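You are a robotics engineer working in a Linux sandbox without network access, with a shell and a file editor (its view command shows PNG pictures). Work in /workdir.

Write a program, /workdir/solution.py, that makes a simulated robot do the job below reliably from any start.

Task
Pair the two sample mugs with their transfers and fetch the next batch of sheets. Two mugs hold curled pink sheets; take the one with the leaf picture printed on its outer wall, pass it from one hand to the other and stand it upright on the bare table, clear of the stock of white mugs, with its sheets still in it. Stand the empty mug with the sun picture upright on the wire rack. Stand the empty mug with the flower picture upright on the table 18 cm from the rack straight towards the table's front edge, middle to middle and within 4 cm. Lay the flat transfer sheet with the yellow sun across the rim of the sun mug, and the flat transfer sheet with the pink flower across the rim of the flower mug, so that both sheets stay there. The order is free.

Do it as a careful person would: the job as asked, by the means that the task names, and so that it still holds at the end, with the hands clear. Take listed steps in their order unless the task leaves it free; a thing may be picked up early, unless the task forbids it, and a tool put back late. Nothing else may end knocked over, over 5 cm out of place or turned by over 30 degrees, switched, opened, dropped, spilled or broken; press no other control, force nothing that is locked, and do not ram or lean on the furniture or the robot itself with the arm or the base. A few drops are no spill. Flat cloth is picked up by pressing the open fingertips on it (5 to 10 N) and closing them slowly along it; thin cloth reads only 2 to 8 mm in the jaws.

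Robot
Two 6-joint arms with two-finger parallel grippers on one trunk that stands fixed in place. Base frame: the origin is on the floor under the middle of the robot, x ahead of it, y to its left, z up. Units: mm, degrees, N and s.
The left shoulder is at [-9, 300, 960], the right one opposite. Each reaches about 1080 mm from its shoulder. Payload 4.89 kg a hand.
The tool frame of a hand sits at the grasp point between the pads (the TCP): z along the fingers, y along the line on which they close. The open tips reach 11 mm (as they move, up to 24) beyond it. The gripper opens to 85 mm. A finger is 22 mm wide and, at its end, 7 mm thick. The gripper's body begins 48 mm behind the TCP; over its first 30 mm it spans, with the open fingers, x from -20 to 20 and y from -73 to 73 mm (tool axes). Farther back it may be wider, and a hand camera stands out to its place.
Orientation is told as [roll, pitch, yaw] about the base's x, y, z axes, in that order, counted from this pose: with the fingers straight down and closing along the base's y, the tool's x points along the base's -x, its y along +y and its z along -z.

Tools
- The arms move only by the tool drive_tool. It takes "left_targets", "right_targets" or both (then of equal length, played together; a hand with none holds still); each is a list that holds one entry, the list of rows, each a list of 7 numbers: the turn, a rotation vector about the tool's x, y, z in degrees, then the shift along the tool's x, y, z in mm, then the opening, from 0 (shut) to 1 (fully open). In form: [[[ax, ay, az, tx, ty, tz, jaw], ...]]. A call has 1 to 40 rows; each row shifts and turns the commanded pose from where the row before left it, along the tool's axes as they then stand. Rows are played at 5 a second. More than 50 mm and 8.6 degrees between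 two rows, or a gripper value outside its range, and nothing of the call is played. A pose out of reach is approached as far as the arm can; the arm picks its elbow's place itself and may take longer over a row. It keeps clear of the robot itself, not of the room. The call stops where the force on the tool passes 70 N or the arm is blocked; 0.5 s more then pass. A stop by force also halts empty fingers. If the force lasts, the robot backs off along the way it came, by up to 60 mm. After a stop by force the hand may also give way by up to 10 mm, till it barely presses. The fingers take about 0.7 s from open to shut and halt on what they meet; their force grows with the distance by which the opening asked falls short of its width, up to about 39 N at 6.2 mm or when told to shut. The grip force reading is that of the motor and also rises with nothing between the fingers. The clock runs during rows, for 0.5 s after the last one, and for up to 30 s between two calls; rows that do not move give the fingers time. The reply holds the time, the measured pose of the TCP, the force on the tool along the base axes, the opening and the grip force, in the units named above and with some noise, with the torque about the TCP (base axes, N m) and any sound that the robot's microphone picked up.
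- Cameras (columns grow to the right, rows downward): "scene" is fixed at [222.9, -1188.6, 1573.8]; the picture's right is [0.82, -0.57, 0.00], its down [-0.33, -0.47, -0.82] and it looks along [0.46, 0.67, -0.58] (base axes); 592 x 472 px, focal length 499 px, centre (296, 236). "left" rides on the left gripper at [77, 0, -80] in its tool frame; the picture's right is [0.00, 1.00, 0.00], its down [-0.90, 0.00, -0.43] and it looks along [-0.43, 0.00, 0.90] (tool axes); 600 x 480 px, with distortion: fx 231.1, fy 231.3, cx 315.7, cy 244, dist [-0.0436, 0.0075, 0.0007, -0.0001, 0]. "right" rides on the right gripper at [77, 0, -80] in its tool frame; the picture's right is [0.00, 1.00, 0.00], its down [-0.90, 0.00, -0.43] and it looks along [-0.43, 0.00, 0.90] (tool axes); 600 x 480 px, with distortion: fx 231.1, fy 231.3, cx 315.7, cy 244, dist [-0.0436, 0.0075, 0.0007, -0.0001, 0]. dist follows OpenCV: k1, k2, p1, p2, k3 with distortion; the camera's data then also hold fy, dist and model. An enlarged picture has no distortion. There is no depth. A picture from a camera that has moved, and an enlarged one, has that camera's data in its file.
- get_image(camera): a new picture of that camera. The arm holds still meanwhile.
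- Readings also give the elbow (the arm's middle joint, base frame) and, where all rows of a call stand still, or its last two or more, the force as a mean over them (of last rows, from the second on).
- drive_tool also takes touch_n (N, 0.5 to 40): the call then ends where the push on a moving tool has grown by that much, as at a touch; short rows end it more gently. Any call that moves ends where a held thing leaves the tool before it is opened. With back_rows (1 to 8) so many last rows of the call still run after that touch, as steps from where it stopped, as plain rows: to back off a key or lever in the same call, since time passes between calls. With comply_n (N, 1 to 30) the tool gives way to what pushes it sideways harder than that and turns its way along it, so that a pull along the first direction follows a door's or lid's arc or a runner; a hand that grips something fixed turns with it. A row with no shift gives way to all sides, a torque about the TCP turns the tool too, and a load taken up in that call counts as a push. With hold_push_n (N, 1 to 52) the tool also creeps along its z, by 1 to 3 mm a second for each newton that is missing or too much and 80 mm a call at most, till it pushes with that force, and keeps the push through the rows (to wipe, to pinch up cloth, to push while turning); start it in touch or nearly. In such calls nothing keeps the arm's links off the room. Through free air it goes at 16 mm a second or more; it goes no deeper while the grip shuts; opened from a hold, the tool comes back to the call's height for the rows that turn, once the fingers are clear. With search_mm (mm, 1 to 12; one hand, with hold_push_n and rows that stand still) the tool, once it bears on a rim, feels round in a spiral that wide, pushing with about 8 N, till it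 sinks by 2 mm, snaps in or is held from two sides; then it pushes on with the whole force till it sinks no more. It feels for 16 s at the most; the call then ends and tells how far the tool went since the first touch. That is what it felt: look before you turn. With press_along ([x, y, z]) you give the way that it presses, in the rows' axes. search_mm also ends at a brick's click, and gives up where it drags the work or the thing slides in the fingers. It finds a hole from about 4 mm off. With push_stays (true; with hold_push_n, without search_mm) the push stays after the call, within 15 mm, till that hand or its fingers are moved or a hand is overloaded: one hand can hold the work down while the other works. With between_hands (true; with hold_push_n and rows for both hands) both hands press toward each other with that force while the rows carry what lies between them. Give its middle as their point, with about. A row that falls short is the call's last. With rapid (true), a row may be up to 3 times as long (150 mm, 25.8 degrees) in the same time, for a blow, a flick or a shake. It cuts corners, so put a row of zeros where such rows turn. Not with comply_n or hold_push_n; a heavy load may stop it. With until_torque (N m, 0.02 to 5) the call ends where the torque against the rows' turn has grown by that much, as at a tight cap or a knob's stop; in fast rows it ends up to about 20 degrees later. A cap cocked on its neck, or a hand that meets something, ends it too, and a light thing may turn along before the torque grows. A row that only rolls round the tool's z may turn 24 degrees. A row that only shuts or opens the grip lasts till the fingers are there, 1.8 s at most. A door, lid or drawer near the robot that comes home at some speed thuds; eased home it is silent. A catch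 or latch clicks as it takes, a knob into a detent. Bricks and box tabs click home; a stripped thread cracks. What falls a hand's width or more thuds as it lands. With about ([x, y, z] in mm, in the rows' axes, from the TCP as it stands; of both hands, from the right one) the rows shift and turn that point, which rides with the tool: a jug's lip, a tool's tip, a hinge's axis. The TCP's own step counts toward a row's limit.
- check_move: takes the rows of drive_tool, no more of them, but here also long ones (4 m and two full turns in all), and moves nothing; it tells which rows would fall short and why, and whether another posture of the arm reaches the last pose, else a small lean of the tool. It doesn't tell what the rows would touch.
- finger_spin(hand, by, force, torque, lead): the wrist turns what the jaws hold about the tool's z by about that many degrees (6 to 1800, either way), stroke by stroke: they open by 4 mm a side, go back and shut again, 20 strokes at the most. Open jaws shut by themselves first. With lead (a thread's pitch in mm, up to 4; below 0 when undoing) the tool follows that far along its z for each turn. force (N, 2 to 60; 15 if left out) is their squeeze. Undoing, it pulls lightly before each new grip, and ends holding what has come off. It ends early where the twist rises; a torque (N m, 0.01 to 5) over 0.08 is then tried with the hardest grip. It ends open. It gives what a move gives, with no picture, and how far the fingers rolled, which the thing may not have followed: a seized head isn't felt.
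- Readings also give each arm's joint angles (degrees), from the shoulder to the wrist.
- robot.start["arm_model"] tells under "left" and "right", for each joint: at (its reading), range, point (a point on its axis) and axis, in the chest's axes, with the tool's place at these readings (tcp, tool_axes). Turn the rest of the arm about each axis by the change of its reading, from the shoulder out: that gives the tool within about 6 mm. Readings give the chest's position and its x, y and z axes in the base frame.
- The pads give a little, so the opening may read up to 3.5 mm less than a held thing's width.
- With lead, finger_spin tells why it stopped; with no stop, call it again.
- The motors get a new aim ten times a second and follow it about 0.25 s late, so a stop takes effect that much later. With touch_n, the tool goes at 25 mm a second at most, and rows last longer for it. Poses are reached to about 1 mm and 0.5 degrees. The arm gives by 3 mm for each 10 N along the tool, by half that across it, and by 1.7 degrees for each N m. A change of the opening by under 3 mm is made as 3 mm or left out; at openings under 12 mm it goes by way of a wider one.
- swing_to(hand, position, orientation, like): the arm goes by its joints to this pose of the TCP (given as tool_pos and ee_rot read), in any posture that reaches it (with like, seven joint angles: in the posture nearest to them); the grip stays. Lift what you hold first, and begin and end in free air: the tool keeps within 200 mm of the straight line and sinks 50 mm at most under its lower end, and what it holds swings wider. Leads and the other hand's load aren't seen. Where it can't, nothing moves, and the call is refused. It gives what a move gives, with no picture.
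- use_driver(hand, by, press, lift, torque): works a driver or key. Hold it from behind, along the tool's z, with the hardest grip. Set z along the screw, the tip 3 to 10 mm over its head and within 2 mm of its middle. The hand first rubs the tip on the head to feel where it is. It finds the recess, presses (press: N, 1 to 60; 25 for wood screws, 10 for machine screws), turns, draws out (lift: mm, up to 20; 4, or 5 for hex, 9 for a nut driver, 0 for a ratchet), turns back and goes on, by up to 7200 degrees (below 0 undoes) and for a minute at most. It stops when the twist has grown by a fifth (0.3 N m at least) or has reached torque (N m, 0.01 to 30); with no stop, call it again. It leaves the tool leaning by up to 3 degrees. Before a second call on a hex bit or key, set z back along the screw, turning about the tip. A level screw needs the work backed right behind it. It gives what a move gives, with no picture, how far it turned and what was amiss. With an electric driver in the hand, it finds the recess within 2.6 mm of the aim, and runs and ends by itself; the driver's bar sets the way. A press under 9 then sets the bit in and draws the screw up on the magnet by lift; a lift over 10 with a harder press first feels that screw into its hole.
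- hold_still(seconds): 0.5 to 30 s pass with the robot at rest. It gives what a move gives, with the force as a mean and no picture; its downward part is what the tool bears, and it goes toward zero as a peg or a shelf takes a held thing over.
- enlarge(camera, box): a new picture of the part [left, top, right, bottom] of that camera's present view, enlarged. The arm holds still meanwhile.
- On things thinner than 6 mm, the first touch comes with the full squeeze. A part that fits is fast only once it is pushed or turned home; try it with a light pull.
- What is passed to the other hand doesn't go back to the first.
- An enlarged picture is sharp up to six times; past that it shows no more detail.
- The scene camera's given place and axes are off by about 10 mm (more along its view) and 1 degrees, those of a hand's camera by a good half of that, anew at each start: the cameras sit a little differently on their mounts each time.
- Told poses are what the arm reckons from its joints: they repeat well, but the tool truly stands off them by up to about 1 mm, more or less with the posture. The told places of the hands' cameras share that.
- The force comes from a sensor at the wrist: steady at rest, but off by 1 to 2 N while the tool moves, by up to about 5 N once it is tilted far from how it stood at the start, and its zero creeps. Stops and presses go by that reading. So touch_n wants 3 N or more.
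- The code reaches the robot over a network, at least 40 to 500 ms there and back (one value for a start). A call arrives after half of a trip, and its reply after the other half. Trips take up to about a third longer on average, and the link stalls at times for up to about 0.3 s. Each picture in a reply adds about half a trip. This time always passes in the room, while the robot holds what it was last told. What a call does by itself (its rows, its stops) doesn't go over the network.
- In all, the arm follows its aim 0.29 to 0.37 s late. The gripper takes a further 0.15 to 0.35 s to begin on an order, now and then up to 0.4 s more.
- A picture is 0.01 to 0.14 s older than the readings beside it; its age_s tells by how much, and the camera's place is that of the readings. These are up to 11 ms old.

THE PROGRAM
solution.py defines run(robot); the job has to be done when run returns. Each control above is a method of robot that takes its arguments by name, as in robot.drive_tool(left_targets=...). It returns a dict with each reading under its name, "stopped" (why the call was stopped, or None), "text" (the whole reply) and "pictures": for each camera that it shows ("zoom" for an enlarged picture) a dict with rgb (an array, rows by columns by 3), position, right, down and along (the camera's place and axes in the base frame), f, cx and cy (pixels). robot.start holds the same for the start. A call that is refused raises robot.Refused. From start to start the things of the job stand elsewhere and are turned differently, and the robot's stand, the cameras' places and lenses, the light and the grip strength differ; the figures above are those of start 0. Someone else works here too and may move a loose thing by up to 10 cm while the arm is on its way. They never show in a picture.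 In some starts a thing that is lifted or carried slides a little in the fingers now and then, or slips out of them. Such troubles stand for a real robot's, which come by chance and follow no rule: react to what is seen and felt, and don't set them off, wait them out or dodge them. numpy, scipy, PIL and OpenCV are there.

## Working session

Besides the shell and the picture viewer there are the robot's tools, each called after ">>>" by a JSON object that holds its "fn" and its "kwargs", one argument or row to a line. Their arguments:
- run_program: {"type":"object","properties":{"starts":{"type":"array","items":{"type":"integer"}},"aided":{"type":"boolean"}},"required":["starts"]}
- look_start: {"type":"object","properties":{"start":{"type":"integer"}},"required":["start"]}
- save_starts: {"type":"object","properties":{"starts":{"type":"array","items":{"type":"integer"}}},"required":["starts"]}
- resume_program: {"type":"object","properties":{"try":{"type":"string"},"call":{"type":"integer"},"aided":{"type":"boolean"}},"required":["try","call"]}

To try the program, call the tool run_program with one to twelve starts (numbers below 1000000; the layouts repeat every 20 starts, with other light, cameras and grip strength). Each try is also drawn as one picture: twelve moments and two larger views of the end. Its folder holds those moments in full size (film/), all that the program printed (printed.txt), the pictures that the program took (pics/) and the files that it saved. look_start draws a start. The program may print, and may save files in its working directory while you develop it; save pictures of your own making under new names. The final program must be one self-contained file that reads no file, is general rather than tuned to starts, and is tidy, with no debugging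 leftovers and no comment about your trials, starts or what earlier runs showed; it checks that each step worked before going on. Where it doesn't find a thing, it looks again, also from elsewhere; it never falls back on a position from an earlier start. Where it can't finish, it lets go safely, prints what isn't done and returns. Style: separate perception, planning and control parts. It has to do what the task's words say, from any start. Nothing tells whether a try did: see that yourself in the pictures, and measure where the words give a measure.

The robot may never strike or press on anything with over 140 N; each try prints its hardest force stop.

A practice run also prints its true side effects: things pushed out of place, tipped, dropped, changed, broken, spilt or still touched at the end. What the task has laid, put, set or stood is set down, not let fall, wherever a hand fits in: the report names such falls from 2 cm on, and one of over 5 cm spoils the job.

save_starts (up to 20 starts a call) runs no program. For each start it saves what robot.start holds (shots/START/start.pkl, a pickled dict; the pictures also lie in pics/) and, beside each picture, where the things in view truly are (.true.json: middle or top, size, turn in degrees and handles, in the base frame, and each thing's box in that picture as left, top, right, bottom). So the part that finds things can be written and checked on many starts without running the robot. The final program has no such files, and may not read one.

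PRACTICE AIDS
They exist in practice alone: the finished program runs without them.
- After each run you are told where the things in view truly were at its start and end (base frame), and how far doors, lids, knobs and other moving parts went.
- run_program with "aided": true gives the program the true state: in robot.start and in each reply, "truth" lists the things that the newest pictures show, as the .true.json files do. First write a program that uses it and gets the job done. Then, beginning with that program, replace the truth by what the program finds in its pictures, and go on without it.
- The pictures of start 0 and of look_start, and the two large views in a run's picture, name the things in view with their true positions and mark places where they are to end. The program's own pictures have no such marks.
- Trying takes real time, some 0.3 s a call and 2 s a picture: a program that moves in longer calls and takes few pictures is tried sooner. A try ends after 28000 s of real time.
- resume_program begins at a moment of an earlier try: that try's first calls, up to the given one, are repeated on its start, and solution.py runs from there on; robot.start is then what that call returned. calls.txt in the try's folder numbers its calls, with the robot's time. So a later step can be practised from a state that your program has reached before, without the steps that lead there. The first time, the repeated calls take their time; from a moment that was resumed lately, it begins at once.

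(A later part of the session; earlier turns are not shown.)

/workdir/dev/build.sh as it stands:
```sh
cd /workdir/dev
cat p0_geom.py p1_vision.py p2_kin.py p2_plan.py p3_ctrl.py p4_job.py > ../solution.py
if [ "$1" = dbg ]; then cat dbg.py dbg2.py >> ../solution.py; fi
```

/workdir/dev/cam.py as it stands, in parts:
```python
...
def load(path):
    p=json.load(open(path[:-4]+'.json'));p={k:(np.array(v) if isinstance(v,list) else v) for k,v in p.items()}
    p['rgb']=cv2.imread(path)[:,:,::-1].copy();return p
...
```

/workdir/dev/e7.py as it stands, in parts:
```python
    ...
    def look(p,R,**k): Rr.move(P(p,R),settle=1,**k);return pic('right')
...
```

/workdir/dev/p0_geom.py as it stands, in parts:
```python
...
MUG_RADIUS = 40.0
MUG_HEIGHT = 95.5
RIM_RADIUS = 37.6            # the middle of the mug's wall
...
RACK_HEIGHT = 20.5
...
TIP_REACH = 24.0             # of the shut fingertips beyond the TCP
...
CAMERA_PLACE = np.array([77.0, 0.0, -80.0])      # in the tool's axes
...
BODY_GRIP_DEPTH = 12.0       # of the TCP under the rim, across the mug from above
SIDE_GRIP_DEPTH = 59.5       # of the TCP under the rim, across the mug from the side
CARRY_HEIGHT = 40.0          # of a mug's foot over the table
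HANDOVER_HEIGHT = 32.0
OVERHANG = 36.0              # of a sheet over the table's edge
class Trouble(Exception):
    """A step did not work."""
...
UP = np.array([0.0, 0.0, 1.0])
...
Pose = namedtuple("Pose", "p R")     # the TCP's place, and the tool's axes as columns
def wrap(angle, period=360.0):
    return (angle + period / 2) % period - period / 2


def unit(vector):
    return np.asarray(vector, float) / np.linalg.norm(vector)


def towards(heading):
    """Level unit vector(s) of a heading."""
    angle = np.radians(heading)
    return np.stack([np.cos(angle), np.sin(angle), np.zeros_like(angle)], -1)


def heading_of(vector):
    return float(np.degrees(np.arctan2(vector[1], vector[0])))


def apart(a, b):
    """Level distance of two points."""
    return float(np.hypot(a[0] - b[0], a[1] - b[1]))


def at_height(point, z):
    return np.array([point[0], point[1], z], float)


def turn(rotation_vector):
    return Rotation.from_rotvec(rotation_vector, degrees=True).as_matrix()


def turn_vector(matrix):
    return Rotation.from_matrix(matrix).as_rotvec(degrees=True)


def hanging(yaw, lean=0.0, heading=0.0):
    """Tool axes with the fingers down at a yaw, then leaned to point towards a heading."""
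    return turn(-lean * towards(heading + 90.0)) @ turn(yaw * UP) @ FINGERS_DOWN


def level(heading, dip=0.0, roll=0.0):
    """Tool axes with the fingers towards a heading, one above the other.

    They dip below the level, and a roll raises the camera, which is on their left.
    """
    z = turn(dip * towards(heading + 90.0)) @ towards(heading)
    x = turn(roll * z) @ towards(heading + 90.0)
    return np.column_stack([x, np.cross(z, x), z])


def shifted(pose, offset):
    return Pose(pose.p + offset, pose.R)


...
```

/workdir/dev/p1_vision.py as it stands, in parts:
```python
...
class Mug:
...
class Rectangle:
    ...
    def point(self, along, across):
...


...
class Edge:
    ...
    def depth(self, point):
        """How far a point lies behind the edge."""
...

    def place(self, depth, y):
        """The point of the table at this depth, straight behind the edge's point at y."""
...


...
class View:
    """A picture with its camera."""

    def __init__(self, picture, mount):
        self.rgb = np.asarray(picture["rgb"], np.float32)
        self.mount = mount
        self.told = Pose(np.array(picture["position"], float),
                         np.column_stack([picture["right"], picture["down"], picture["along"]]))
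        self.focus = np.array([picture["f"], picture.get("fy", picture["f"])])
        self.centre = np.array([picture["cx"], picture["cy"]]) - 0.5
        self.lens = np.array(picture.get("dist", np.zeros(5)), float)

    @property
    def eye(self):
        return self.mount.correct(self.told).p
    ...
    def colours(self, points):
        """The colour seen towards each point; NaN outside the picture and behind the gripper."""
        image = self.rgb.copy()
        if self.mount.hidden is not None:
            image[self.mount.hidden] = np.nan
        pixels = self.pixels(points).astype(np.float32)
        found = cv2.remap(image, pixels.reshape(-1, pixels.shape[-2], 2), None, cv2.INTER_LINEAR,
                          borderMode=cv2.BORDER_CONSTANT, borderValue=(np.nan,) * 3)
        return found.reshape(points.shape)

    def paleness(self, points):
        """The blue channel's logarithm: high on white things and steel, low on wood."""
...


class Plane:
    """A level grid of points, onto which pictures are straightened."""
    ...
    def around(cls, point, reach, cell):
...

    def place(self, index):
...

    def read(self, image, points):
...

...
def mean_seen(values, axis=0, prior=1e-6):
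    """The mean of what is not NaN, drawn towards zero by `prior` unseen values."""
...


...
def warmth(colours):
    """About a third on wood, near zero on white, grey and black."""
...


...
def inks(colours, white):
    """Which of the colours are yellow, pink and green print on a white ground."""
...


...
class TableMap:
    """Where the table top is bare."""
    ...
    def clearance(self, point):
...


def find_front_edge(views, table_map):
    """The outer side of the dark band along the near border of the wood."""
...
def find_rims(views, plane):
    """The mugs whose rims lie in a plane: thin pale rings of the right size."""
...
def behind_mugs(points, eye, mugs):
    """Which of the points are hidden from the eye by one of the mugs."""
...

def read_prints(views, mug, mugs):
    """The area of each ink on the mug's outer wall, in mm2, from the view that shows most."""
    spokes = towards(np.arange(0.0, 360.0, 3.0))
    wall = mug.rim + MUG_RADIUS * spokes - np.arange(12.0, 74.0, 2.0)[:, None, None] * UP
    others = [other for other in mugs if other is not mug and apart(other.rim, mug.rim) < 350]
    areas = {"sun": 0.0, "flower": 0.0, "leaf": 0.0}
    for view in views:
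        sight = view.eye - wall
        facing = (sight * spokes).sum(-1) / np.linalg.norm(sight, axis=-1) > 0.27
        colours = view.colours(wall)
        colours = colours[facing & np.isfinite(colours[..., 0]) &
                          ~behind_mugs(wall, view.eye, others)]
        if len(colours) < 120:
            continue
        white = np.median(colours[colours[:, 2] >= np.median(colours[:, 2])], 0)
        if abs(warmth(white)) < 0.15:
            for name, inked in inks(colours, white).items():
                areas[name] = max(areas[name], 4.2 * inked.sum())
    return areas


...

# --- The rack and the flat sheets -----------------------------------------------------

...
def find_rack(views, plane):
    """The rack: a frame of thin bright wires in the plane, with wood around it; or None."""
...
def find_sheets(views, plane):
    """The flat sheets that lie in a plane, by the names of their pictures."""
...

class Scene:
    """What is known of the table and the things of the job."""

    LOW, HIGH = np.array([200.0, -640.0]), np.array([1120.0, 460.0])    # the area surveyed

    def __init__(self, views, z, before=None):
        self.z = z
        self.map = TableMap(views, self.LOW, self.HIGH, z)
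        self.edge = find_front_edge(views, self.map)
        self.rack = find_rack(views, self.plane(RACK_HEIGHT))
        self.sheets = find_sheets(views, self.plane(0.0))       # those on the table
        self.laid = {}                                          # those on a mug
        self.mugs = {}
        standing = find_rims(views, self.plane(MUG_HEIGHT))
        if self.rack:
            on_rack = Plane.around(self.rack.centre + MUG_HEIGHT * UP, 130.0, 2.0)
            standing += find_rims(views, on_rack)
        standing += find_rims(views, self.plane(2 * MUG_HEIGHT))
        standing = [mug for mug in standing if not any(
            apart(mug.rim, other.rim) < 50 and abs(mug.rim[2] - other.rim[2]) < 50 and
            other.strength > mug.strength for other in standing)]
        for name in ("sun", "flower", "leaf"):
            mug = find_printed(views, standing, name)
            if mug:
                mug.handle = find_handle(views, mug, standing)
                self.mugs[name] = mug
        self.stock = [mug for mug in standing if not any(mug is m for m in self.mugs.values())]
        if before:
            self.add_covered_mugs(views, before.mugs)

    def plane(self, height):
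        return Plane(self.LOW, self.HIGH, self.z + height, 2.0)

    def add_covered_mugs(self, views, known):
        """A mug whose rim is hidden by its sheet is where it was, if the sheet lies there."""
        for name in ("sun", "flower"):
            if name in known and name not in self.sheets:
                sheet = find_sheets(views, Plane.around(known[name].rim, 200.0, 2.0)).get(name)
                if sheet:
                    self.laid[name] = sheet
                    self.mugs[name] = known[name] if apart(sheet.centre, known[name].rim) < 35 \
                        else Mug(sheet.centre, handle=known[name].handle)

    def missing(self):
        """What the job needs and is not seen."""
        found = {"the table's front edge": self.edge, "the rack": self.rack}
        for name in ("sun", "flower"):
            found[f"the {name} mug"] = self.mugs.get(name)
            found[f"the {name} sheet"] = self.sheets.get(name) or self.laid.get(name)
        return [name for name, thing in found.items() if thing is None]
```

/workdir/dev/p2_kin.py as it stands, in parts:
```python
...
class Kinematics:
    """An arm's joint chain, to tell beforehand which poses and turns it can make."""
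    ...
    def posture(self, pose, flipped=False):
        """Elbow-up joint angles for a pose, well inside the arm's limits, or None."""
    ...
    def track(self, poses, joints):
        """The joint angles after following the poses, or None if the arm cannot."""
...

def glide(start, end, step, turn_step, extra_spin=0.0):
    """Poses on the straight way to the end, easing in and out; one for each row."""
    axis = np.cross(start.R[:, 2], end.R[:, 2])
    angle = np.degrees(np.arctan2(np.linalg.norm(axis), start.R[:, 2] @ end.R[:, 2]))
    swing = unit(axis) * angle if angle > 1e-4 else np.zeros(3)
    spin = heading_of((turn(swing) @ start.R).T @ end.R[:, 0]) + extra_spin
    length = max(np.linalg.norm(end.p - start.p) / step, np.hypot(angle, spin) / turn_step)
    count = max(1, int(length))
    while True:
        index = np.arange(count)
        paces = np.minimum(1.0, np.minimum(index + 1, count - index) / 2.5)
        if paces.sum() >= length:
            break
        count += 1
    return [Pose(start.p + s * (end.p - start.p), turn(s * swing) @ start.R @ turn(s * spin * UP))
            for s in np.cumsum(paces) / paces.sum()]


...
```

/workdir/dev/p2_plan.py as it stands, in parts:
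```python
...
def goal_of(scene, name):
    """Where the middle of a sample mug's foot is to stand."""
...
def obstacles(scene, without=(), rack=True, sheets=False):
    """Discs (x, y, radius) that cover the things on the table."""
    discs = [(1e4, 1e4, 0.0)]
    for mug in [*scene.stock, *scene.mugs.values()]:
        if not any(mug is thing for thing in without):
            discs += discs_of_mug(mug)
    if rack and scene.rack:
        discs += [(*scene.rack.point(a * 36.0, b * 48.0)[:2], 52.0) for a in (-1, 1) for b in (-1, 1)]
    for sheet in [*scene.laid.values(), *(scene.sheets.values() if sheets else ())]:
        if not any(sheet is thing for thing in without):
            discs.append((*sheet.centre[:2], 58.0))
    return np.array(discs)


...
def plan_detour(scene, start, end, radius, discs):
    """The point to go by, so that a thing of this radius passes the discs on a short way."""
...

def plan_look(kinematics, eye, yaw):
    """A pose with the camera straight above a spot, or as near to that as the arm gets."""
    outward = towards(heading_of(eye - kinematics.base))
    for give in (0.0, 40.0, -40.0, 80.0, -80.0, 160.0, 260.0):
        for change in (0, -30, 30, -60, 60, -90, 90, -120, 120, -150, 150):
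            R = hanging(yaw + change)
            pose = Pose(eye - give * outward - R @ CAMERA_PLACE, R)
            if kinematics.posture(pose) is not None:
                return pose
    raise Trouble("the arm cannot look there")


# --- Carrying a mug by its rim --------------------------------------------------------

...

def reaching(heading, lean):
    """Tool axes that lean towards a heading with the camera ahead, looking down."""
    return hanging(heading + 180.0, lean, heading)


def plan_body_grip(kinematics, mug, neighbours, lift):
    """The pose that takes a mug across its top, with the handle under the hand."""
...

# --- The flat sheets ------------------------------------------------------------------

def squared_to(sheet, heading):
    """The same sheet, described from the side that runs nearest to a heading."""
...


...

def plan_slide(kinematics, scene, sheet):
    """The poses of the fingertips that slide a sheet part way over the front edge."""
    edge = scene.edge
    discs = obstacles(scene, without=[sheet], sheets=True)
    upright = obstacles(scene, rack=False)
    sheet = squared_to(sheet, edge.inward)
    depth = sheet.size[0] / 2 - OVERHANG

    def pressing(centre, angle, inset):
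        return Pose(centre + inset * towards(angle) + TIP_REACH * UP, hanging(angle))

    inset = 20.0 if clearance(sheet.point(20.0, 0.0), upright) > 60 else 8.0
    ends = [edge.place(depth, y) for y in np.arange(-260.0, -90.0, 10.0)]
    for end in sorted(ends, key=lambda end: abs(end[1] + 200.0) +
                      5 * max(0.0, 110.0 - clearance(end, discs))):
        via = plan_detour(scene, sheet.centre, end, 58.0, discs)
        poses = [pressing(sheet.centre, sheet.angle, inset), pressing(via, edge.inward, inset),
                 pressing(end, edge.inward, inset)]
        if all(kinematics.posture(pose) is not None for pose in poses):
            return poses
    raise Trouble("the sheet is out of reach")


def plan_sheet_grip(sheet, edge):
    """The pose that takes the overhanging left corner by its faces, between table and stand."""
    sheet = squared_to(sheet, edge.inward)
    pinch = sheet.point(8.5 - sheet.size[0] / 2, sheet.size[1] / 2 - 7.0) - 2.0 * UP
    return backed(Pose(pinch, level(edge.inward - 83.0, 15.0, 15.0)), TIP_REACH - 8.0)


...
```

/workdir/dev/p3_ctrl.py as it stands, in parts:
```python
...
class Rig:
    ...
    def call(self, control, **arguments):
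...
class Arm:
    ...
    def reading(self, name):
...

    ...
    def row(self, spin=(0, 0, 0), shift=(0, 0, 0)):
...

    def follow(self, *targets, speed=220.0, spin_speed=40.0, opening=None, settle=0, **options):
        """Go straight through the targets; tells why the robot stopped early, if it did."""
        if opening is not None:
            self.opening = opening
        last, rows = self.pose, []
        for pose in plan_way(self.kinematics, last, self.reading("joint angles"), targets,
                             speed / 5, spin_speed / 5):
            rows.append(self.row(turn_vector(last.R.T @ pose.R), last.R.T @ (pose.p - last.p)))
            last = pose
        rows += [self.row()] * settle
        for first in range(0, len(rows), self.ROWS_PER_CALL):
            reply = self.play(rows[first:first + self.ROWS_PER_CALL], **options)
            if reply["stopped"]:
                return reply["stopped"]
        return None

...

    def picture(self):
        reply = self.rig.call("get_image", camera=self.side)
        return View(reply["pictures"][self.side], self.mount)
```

View /workdir/v/a.png

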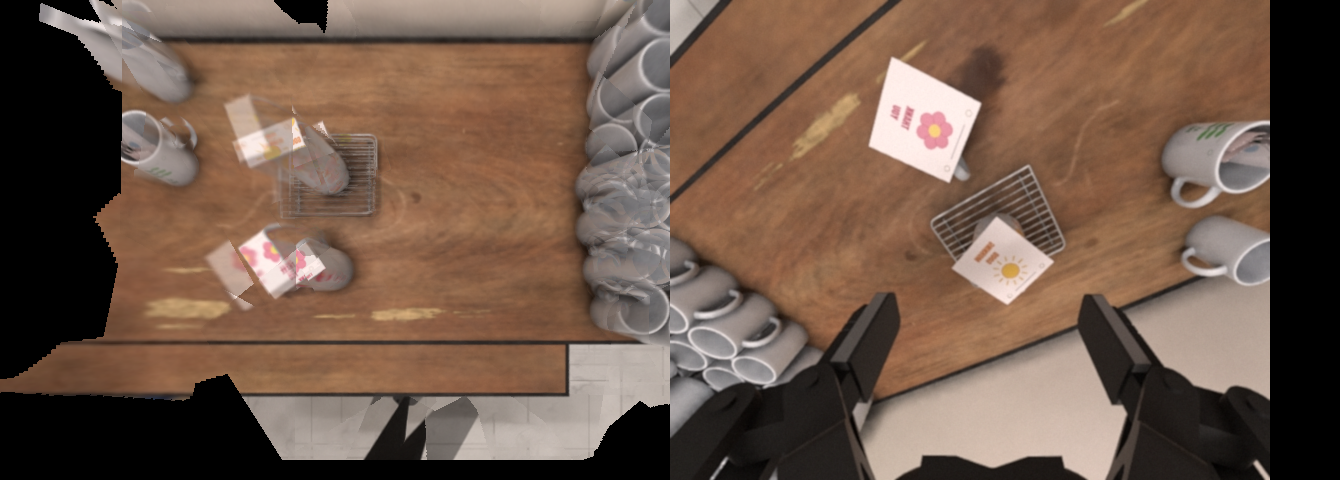

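```bash
cd /workdir && for d in data/0*_start*; do echo -n "$(basename $d): "; awk '/>>>> hand_over/{exit} / r p=/ && /w=7[789]/ {match($0,/r=\[[^]]*\]/); printf "%s ", substr($0,RSTART+2,RLENGTH-2)}' $d/log.txt; echo; done | cut -c1-200; cd dev; python - <<'EOF'
import pickle,numpy as np
exec(open('p0_geom.py').read()+open('p1_vision.py').read()+open('p2_kin.py').read()+open('p2_plan.py').read())
np.set_printoptions(precision=0,suppress=True,linewidth=200)
d=pickle.load(open('../shots/0/start.pkl','rb'));K=Kinematics(d['arm_model']['right'],np.array(d['chest position']));print(K.base,K.limits.tolist())
for p in ((816,-888),(866,-888),(766,-788),(766,-888),(816,-788)):
    print(p,round(heading_of(np.array([*p,0])-K.base)),[(h,(lambda j:None if j is None else int(j[6]))(K.posture(Pose(np.array([*p,1064.]),reaching(h,28))))) for h in range(-70,1,7)])
EOF
```

```text
009_start0: [0.2, 28.5, 126.5] [0.2, 28.5, 126.5] [0.0, 27.9, 126.1] [16.8, 19.4, -111.5] [-0.2, 28.3, -146.4] [0.0, 27.9, -58.0] [0.0, 27.9, -58.1] 
010_start1: [0.2, 28.2, 156.3] [0.2, 28.2, 156.3] [-0.1, 27.8, 156.1] [0.3, 28.0, -131.3] [0.3, 28.2, -57.7] [-0.3, 27.9, -58.0] 
010_start10: [0.1, 28.0, 156.3] [0.1, 28.0, 156.3] [-0.6, 27.7, 155.5] [0.1, 27.7, -130.8] [0.0, 28.1, -57.9] [0.1, 27.7, -57.8] 
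010_start2: [0.3, 28.3, 129.4] [0.4, 28.3, 129.4] [0.1, 27.9, 129.2] [17.2, 19.6, -109.5] [0.0, 28.2, -144.6] [0.3, 27.9, -57.8] [-0.3, 28.2, -58.1] 
010_start3: [-0.1, 28.4, 155.9] [0.0, 28.4, 155.9] [0.1, 27.9, 156.0] [0.2, 28.0, -130.8] [0.0, 28.1, -58.3] [0.0, 28.1, -57.9] 
010_start4: [0.1, 27.8, 156.1] [0.1, 27.8, 156.1] [-0.3, 28.1, 155.9] [0.0, 27.8, -131.0] [0.3, 28.0, -57.8] [-0.3, 27.6, -58.0] 
010_start8: [0.3, 27.7, 156.1] [0.3, 27.7, 156.1] [-0.3, 28.2, 155.8] [0.0, 28.0, -131.1] [-0.4, 27.7, -58.1] [0.1, 28.0, -57.9] 
011_start111: [0.2, 28.0, 156.4] [0.2, 28.0, 156.4] [0.2, 27.9, 155.8] [-0.2, 28.2, -130.8] [-0.3, 28.0, -58.1] [0.4, 27.8, -57.8] 
011_start132: [-0.2, 27.7, 155.7] [-0.2, 27.7, 155.7] [-0.1, 28.2, 156.1] [0.0, 27.9, -131.1] [-0.1, 28.3, -58.2] [0.3, 27.7, -58.0] 
011_start153: [0.0, 28.3, 150.1] [0.0, 28.3, 150.1] [0.0, 28.3, 150.1] [-0.3, 27.7, -134.5] [0.0, 28.1, -57.7] [0.1, 28.1, -58.2] 
011_start174: [0.4, 27.9, 153.2] [0.4, 28.0, 153.2] [-0.2, 27.9, 152.9] [0.1, 28.0, -132.7] [0.0, 28.0, -57.7] [0.0, 28.1, -58.2] 
011_start25: [-0.2, 27.8, 131.6] [-0.2, 27.8, 131.6] [0.3, 28.0, 132.3] [19.3, 17.0, -102.5] [-0.1, 28.3, -142.8] [0.1, 28.1, -58.3] [-0.3, 27.8, -58.0] 
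011_start46: [-0.3, 28.3, 131.5] [-0.3, 28.3, 131.5] [0.5, 28.0, 132.3] [18.7, 17.1, -102.6] [-0.1, 28.4, -143.1] [-0.6, 28.1, -58.4] [0.3, 28.0, -58.0] 
011_start67: [0.0, 28.0, 153.0] [0.0, 28.0, 153.0] [0.0, 28.0, 153.0] [0.0, 28.3, -132.4] [-0.1, 27.8, -58.4] [-0.1, 27.8, -57.9] 
011_start89: [0.0, 28.0, 128.9] [0.0, 28.0, 128.9] [0.0, 28.0, 129.4] [17.0, 19.3, -109.7] [0.0, 28.1, -144.6] [-0.2, 27.8, -58.3] [0.2, 28.1, -58.1] 
[  60. -420.  960.] [[-170.0, 170.0], [-95.0, 112.0], [0.0, 0.0], [2.0, 164.0], [-66.0, 273.0], [-170.0, 170.0], [-175.0, 175.0]]
(816, -888) -32 [(-70, -149), (-63, -156), (-56, -164), (-49, None), (-42, None), (-35, None), (-28, 167), (-21, 160), (-14, 152), (-7, 145), (0, 137)]
(866, -888) -30 [(-70, -147), (-63, -154), (-56, -162), (-49, None), (-42, None), (-35, None), (-28, None), (-21, 162), (-14, 155), (-7, 147), (0, 140)]
(766, -788) -28 [(-70, -145), (-63, -153), (-56, -160), (-49, -167), (-42, None), (-35, None), (-28, None), (-21, 163), (-14, 155), (-7, 148), (0, 140)]
(766, -888) -34 [(-70, -151), (-63, -159), (-56, -166), (-49, None), (-42, None), (-35, None), (-28, 164), (-21, 157), (-14, 150), (-7, 142), (0, 135)]
(816, -788) -26 [(-70, -143), (-63, -151), (-56, -158), (-49, -165), (-42, None), (-35, None), (-28, None), (-21, 165), (-14, 158), (-7, 150), (0, 143)]
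```

```bash
cd /workdir/dev && mkdir -p old1 && cp p*.py old1/ && python - <<'EOF'
import re
def sub(path, old, new):
    s=open(path).read(); assert s.count(old)==1,(path,old[:60],s.count(old)); open(path,'w').write(s.replace(old,new))
def between(path, a, b, new):
    s=open(path).read(); i=s.index(a); j=s.index(b,i) if b else len(s); open(path,'w').write(s[:i]+new+s[j:])

# ---------------- geometry
sub('p0_geom.py','CARRY_HEIGHT = 40.0 ','CARRY_HEIGHT = 23.0 ')
sub('p0_geom.py',"# of a mug's foot over the table\n","# of a mug's foot over what it will stand on\n")
sub('p0_geom.py','def level(heading, dip','''def reaching(heading, lean):
    """Tool axes that lean towards a heading with the camera ahead, looking down."""
    return hanging(heading + 180.0, lean, heading)


def level(heading, dip''')

# ---------------- perception
P='p1_vision.py'
sub(P,'''    """A picture with its camera."""

    def __init__(self, picture, mount):
        self.rgb = np.asarray(picture["rgb"], np.float32)
        self.mount = mount
''','''    """A picture with its camera; unless told otherwise, the open gripper is masked out."""

    def __init__(self, picture, mount, masked=True):
        self.rgb = np.asarray(picture["rgb"], np.float32)
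        self.mount, self.masked = mount, masked
''')
sub(P,'        if self.mount.hidden is not None:\n','        if self.masked and self.mount.hidden is not None:\n')
between(P,'def read_prints(','# --- The rack and the flat sheets','''def rim_colour(view, mug, mugs):
    """The white of a mug's rim in a view, or None if much of the rim is hidden."""
    ring = mug.rim + RIM_RADIUS * towards(np.arange(0.0, 360.0, 5.0))
    higher = [other for other in mugs if other.rim[2] > mug.rim[2] + 40]
    colours = view.colours(ring)[~behind_mugs(ring, view.eye, higher)]
    colours = colours[np.isfinite(colours[:, 0])]
    return np.median(colours, 0) if len(colours) > 0.6 * len(ring) else None


def pinkness(views, mug, mugs):
    """How much pale pink shows in the mug's mouth: near zero if it is empty."""
    mouth = mug.rim + np.arange(6.0, 33.0, 2.0)[:, None, None] * towards(np.arange(0.0, 360.0, 5.0))
    amounts = []
    for view in views:
        white = rim_colour(view, mug, mugs)
        if white is None:
            continue
        red, green, blue = np.moveaxis(cv2.blur(view.colours(mouth) / white, (5, 3)), -1, 0)
        tint = (red - green) / (red + green + 0.1)
        seen = np.isfinite(tint)
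        if seen.mean() > 0.5 and (tint > 0.2).mean() < 0.02:
            amounts.append(np.percentile(np.where(blue > 0.9 * green, tint, 0.0)[seen], 88))
    return float(np.mean(amounts)) if amounts else 0.0


def find_holders(views, mugs):
    """The mugs that seem to hold pink sheets, the likeliest first."""
    rated = [(pinkness(views, mug, mugs) * mug.strength, mug) for mug in mugs]
    return [mug for score, mug in sorted(rated, key=lambda pair: -pair[0])[:3] if score > 0.008]


def read_prints(views, mug, mugs):
    """The area of each ink on the mug's outer wall, in mm2, from the view that shows most."""
    spokes = towards(np.arange(0.0, 360.0, 3.0))
    wall = mug.rim + MUG_RADIUS * spokes - np.arange(12.0, 74.0, 2.0)[:, None, None] * UP
    others = [other for other in mugs if other is not mug and apart(other.rim, mug.rim) < 350]
    areas = {"sun": 0.0, "flower": 0.0, "leaf": 0.0}
    for view in views:
        sight = view.eye - wall
        facing = (sight * spokes).sum(-1) / np.linalg.norm(sight, axis=-1) > 0.27
        colours = view.colours(wall)
        colours = colours[facing & np.isfinite(colours[..., 0]) &
                          ~behind_mugs(wall, view.eye, others)]
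        if len(colours) < 120:
            continue
        white = np.median(colours[colours[:, 2] >= np.median(colours[:, 2])], 0)
        if abs(warmth(white)) < 0.15:
            for name, inked in inks(colours, white).items():
                areas[name] = max(areas[name], 4.2 * inked.sum())
    return areas


def find_printed(views, suspects, mugs, name):
    """The one of the suspects with this picture on its outer wall, or None."""
    def evidence(mug):
        areas = read_prints(views, mug, mugs)
        return areas[name] - (0.0 if name == "flower" else 3.0 * areas["flower"])
    scores = [evidence(mug) for mug in suspects]
    return suspects[int(np.argmax(scores))] if scores and max(scores) > 130.0 else None


def find_handle(views, mug, mugs):
    """The heading at which a pale bow, wider than a rim, stands out from the mug's wall."""
    headings = np.arange(0.0, 360.0, 3.0)
    arc = np.radians(np.arange(10.0, 70.0, 6.0))[:, None]
    bow = mug.rim + towards(headings)[:, None] * (MUG_RADIUS + 31.0 * np.sin(arc)) - \\
        UP * (46.0 - 32.0 * np.cos(arc))
    aside = towards(headings + 90.0)[:, None]
    others = [other for other in mugs if 30 < apart(other.rim, mug.rim) < 250]
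    ridges = []
    for view in views:
        on, off = ([view.paleness(bow + side * width * aside) for side in (-1, 1)]
                   for width in (3.0, 9.5))
        ridge = np.minimum(*on) - np.maximum(*off)
        ridge[behind_mugs(bow, view.eye, others + [mug])] = np.nan
        ridges.append(ridge.clip(-0.1, 0.35))
    score = mean_seen(np.hstack(ridges), 1, prior=2.0 * len(views))
    return float(wrap(headings[ndimage.gaussian_filter1d(score, 1.0, mode="wrap").argmax()]))


''')
between(P,'class Scene:',None,'''class Scene:
    """What is known of the table and the things of the job."""

    LOW, HIGH = np.array([200.0, -640.0]), np.array([1120.0, 560.0])    # the area surveyed

    def __init__(self, views, z, before=None):
        self.views, self.z = views, z
        self.map = TableMap(views, self.LOW, self.HIGH, z)
        self.edge = find_front_edge(views, self.map)
        self.rack = find_rack(views, self.plane(RACK_HEIGHT))
        self.sheets = find_sheets(views, self.plane(0.0))       # those on the table
        self.laid = {}                                          # those on a mug
        self.mugs = {}                                          # those of the job, by name
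        standing = self.find_mugs()
        for name in ("sun", "flower"):
            self.name_mug(name, standing, before.mugs.get(name) if before else None)
        self.others = [mug for mug in standing if not any(
            apart(mug.rim, named.rim) < 50 for named in self.mugs.values())]

    def plane(self, height):
        return Plane(self.LOW, self.HIGH, self.z + height, 2.0)

    def is_low(self, mug):
        """Whether a mug stands on the table or the rack, and not on other mugs."""
        return mug.rim[2] < self.z + 1.5 * MUG_HEIGHT

    def find_mugs(self):
        planes = [self.plane(MUG_HEIGHT), self.plane(2 * MUG_HEIGHT)]
        if self.rack:
            planes.append(Plane.around(self.rack.centre + MUG_HEIGHT * UP, 130.0, 2.0))
        mugs = [mug for plane in planes for mug in find_rims(self.views, plane)]
        return [mug for mug in mugs if not any(
            apart(mug.rim, other.rim) < 50 and abs(mug.rim[2] - other.rim[2]) < 50 and
            other.strength > mug.strength for other in mugs)]

    def name_mug(self, name, standing, known):
        """Find a sample mug under its sheet, else by its picture, else where it stood before."""
        if known and name not in self.sheets:
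            sheet = find_sheets(self.views, Plane.around(known.rim, 200.0, 2.0)).get(name)
            if sheet:
                self.laid[name] = sheet
                self.mugs[name] = known if apart(sheet.centre, known.rim) < 35 else \\
                    Mug(sheet.centre, handle=known.handle)
                return
        suspects = [mug for mug in standing if self.is_low(mug) and mug.strength > 0.4]
        mug = find_printed(self.views, suspects, standing, name) or next(
            (mug for mug in suspects if known and np.linalg.norm(mug.rim - known.rim) < 12), None)
        if mug:
            mug.handle = find_handle(self.views, mug, standing)
            self.mugs[name] = mug

    def strays(self):
        """The unnamed mugs that stand apart from the stock."""
        return [mug for mug in self.others if self.is_low(mug) and mug.strength > 0.4 and
                sum(apart(mug.rim, other.rim) < 125 for other in self.others) <= 3]

    def missing(self):
        """What the job needs and is not seen."""
        found = {"the table's front edge": self.edge, "the rack": self.rack}
        for name in ("sun", "flower"):
            found[f"the {name} mug"] = self.mugs.get(name)
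            found[f"the {name} sheet"] = self.sheets.get(name) or self.laid.get(name)
        return {name for name, thing in found.items() if thing is None}

''')

# ---------------- kinematics
K='p2_kin.py'
between(K,'def glide(',None,'''def glide(start, end, axis, extra_spin, step, turn_step):
    """Poses on the straight way to the end, easing in and out; one for each row.

    The axis, which is fixed in the tool, swings the shortest way while the tool spins about it.
    """
    first, last = start.R @ axis, end.R @ axis
    angle = np.degrees(np.arctan2(np.linalg.norm(np.cross(first, last)), first @ last))
    swing = unit(np.cross(first, last)) * angle if angle > 1e-4 else np.zeros(3)
    spin = turn_vector((turn(swing) @ start.R).T @ end.R) @ axis + extra_spin
    length = max(np.linalg.norm(end.p - start.p) / step, np.hypot(angle, spin) / turn_step)
    count = max(1, int(length))
    while True:
        index = np.arange(count)
        paces = np.minimum(1.0, np.minimum(index + 1, count - index) / 2.5)
        if paces.sum() >= length:
            break
        count += 1
    return [Pose(start.p + s * (end.p - start.p), turn(s * swing) @ start.R @ turn(s * spin * axis))
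            for s in np.cumsum(paces) / paces.sum()]


def plan_way(kinematics, start, joints, targets, loaded, step=44.0, turn_step=8.0):
    """Poses through the targets, turning the way that the wrist allows; None if there are none.

    An empty hand spins about its fingers, a loaded one about the upright.
    """
    way = []
    for target in targets:
        axis = start.R.T @ UP if loaded else UP
        for extra_spin in (0.0, 360.0, -360.0):
            leg = glide(start, target, axis, extra_spin, step, turn_step)
            after = kinematics.track(leg, joints)
            if after is not None:
                break
        else:
            return None
        way += leg
        start, joints = target, after
    return way


''')

# ---------------- planning
L='p2_plan.py'
sub(L,'[*scene.stock, *scene.mugs.values()]','[*scene.others, *scene.mugs.values()]')
between(L,'def plan_look(','# --- Carrying a mug by its rim','''# --- Looking --------------------------------------------------------------------------

def camera_over(kinematics, spot, R):
    """The pose with the TCP at the spot's height and the camera above it; None if out of reach."""
    pose = Pose(at_height(spot - R @ CAMERA_PLACE, spot[2]), R)
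    return pose if kinematics.posture(pose) is not None else None


def reaching_out(kinematics, spot):
    """Tool axes that reach a far spot, with the camera looking down."""
    outward = heading_of(spot - kinematics.base)
    return [reaching(outward + change, lean) for lean in (28.0, 36.0) for change in (15, 30, -30)]


def plan_look(kinematics, spot, yaw):
    """A pose with the camera straight above a spot, or as near to that as the arm gets."""
    outward = towards(heading_of(spot - kinematics.base))
    choices = [hanging(yaw + change) for change in (0, -30, 30, -60, 60, -90, 90)]
    for give in (0.0, 40.0, -40.0, 80.0, -80.0, 160.0, 260.0):
        for R in choices + reaching_out(kinematics, spot):
            pose = camera_over(kinematics, spot - give * outward, R)
            if pose:
                return pose
    raise Trouble("the arm cannot look there")


def plan_side_looks(kinematics, mug, mugs, height):
    """Poses at this height from which the camera sees a mug's outer wall past the other mugs."""
    others = [other for other in mugs if other is not mug]
    outward = heading_of(mug.rim - kinematics.base)
    eye_height = height + 105.0
    looks = []
    for side in outward + np.array([-75.0, 105.0, 195.0]):
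        spot = at_height(mug.rim + 0.75 * (eye_height - mug.rim[2] + 45.0) * towards(side), height)
        wall = mug.rim + MUG_RADIUS * towards(side + np.arange(-40.0, 41.0, 10.0)) - 45.0 * UP
        hidden = behind_mugs(wall, at_height(spot, eye_height), others).mean()
        poses = [camera_over(kinematics, spot, R) for R in reaching_out(kinematics, mug.rim)]
        if hidden < 0.6 and any(poses):
            looks.append((hidden, next(filter(None, poses))))
    return [pose for _, pose in sorted(looks, key=lambda look: look[0])]


''')
between(L,'def reaching(','# --- The flat sheets','''def body_grips(mug, neighbours):
    """Poses that take a mug across its top with the handle under the hand, the roomiest first."""
    discs = np.array([(1e4, 1e4, 0.0)] + [(*other.rim[:2], MUG_RADIUS) for other in neighbours
                                          if other.rim[2] > mug.rim[2] - 40])
    corners = np.array([(x, y) for x in (-19.0, 10.0) for y in (-52.0, 52.0)])
    options = []
    for offset in np.arange(-42.0, 43.0, 3.0):
        heading = mug.handle + 180.0 + offset
        fingers = mug.rim + corners @ np.array([towards(heading), towards(heading + 90.0)])
        room = clearance(fingers, discs).min()
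        if room > 0:
            options.append((0.03 * abs(offset) - min(room, 15.0), heading))
    return [Pose(mug.rim - BODY_GRIP_DEPTH * UP, reaching(heading, lean))
            for _, heading in sorted(options) for lean in (28.0, 34.0)]


def side_grip(rim, heading):
    """The pose that takes a mug's body from the side, camera up, below the other hand."""
    z = level(heading, 15.0)[:, 2]
    y = towards(heading - 90.0)
    return Pose(rim - SIDE_GRIP_DEPTH * UP, np.column_stack([np.cross(y, z), y, z]))


def reaches_side(left, rim, heading):
    return all(left.posture(shifted(side_grip(rim, heading), -back * towards(heading)), True)
               is not None for back in (0.0, 90.0))


def plan_handover(right, left, scene, mug, grip):
    """The right hand's pose and the left hand's heading, low over the bare table."""
    discs = obstacles(scene, without=[mug], sheets=True)
    spots = [scene.edge.place(depth, y) for depth in np.arange(160.0, 330.0, 20.0)
             for y in np.arange(-40.0, 220.0, 20.0)]
    middle = (right.base + left.base) / 2 + (500.0, 40.0, 0.0)
    for spot in sorted(spots, key=lambda spot: apart(spot, middle) +
                       5 * max(0.0, 110.0 - clearance(spot, discs))):
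        rim = spot + (HANDOVER_HEIGHT + MUG_HEIGHT) * UP
        for heading in (-58.0, -50.0, -42.0):
            spin = heading + 180.0 - heading_of(grip.R[:, 2])
            give = Pose(rim - BODY_GRIP_DEPTH * UP, turn(spin * UP) @ grip.R)
            if right.posture(give) is not None and reaches_side(left, rim, heading):
                return give, heading
    raise Trouble("there is no place to pass the mug")


def plan_leaf_fetch(right, left, scene, mug, neighbours):
    """The right hand's grip, its way to just above the handover, and the left hand's heading."""
    tiers = 1 if scene.is_low(mug) else 2
    height = scene.z + (tiers + 1) * MUG_HEIGHT + 30.0 - BODY_GRIP_DEPTH
    plans = []
    for grip in body_grips(mug, neighbours):
        joints = right.posture(grip)
        if joints is None or right.posture(Pose(at_height(grip.p, height), grip.R)) is None:
            continue
        give, heading = plan_handover(right, left, scene, mug, grip)
        way = [Pose(at_height(grip.p, height), grip.R), Pose(at_height(give.p, height), give.R),
               shifted(give, 20.0 * UP)]
        if plan_way(right, grip, joints, way, loaded=True):
            plans.append((abs(right.posture(give)[6] - joints[6]) > 180, len(plans), grip, way, heading))
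            if not plans[-1][0]:
                break
    if not plans:
        raise Trouble("the leaf mug is out of reach")
    return min(plans)[2:]


def plan_side_grip(left, mug):
    """A heading from which the left hand takes a standing mug, with the handle beyond it."""
    straight = heading_of(mug.rim - left.base) - 15.0
    for heading in sorted(mug.handle + np.arange(-54.0, 55.0, 6.0),
                          key=lambda heading: abs(wrap(heading - straight))):
        if reaches_side(left, mug.rim, heading):
            return heading
    raise Trouble("the leaf mug is out of the left hand's reach")


def plan_leaf_place(left, scene):
    """A bare spot for the leaf mug, out of the way of the rest of the job, and a heading."""
    rack = goal_of(scene, "sun")
    mugs, things = obstacles(scene, rack=False), obstacles(scene, sheets=True)
    spots = [scene.edge.place(depth, y) for depth in np.arange(380.0, 560.0, 20.0)
             for y in np.arange(120.0, 460.0, 20.0)]

    def cost(spot):
        room = min(clearance(spot, things), scene.map.clearance(spot))
        return apart(spot, rack + (40.0, 310.0, 0.0)) + 3 * max(0.0, 110.0 - room) + \\
            2 * max(0.0, 170.0 - clearance(spot, mugs))

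    for spot in sorted(spots, key=cost):
        heading = heading_of(spot - left.base) - 12.0
        if reaches_side(left, spot + MUG_HEIGHT * UP, heading):
            return spot, heading
    raise Trouble("there is no free place for the leaf mug")


''')
between(L,'def plan_slide(','def plan_sheet_grip(','''def pressing(sheet, offset=(20.0, 0.0), twist=0.0):
    """The pose that sets both fingertips on a sheet, at an offset from its middle."""
    return Pose(sheet.point(*offset) + TIP_REACH * UP, hanging(sheet.angle + twist))


def hand_room(pose, discs):
    """How far the half open hand and its camera stay from the discs."""
    corners = [(x, y, 0.0) for x in (-20.0, 20.0) for y in (-60.0, 0.0, 60.0)]
    return clearance(pose.p + np.array([*corners, (95, -25, 0), (95, 25, 0)]) @ pose.R.T, discs).min()


def plan_slide_free(kinematics, scene, sheet):
    """The poses of the fingertips that draw a sheet away from the mugs that hem it in."""
    mugs, things = obstacles(scene, rack=False), obstacles(scene, without=[sheet], sheets=True)
    shift = max(70.0 * towards(np.arange(0.0, 360.0, 20.0)), key=lambda shift: min(
        clearance(sheet.centre + shift, things), 2 * scene.edge.depth(sheet.centre + shift)))
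    presses = [pressing(sheet, (along, across), twist) for twist in (0, -30, 30, -60, 60, -90, 90)
               for along in (0.0, -15.0, 15.0) for across in (0.0, -15.0, 15.0)]
    for press in sorted(presses, key=lambda press: -min(hand_room(press, mugs), 14.0)):
        poses = [press, shifted(press, shift)]
        if hand_room(press, mugs) > 2 and all(kinematics.posture(p) is not None for p in poses):
            return poses
    raise Trouble("the sheet is hemmed in")


def plan_slide(kinematics, scene, sheet):
    """The poses of the fingertips that slide a sheet towards, or part way over, the front edge."""
    edge = scene.edge
    squared = squared_to(sheet, edge.inward)
    if hand_room(pressing(squared), obstacles(scene, rack=False)) < 8:
        return plan_slide_free(kinematics, scene, sheet)
    discs = obstacles(scene, without=[sheet], sheets=True)
    ends = [edge.place(squared.size[0] / 2 - OVERHANG, y) for y in np.arange(-260.0, -90.0, 10.0)]
    for end in sorted(ends, key=lambda end: abs(end[1] + 200.0) +
                      5 * max(0.0, 110.0 - clearance(end, discs))):
        via = plan_detour(scene, sheet.centre, end, 58.0, discs)
        poses = [pressing(squared), *(pressing(Rectangle(centre, edge.inward, squared.size))
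                                      for centre in (via, end))]
        if all(kinematics.posture(pose) is not None for pose in poses):
            return poses
    raise Trouble("the sheet is out of reach")


''')

# ---------------- control
C='p3_ctrl.py'
sub(C,'''        last, rows = self.pose, []
        for pose in plan_way(self.kinematics, last, self.reading("joint angles"), targets,
                             speed / 5, spin_speed / 5):
''','''        last, rows = self.pose, []
        way = plan_way(self.kinematics, last, self.reading("joint angles"), targets,
                       bool(self.trail), speed / 5, spin_speed / 5)
        if way is None:
            raise Trouble(f"the {self.side} arm has no way to {np.round(targets[-1].p).tolist()}")
        for pose in way:
''')
sub(C,'''    def picture(self):
        reply = self.rig.call("get_image", camera=self.side)
        return View(reply["pictures"][self.side], self.mount)
''','''    def picture(self):
        reply = self.rig.call("get_image", camera=self.side)
        return View(reply["pictures"][self.side], self.mount, masked=not self.trail)
''')
EOF
grep -n "rack=False\|scene.stock" p2_plan.py p4_job.py | head -20
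```

```text
p2_plan.py:101:    discs = obstacles(scene, without=[mug], rack=False)
p2_plan.py:209:    mugs, things = obstacles(scene, rack=False), obstacles(scene, sheets=True)
p2_plan.py:253:    mugs, things = obstacles(scene, rack=False), obstacles(scene, without=[sheet], sheets=True)
p2_plan.py:269:    if hand_room(pressing(squared), obstacles(scene, rack=False)) < 8:
p4_job.py:82:            return scene.mugs["leaf"], scene.stock
p4_job.py:109:        mug.handle = find_handle([view], mug, self.scene.stock)
p4_job.py:302:        heading = laying_heading(arm.kinematics, mug, obstacles(scene, without=[mug], rack=False))
```

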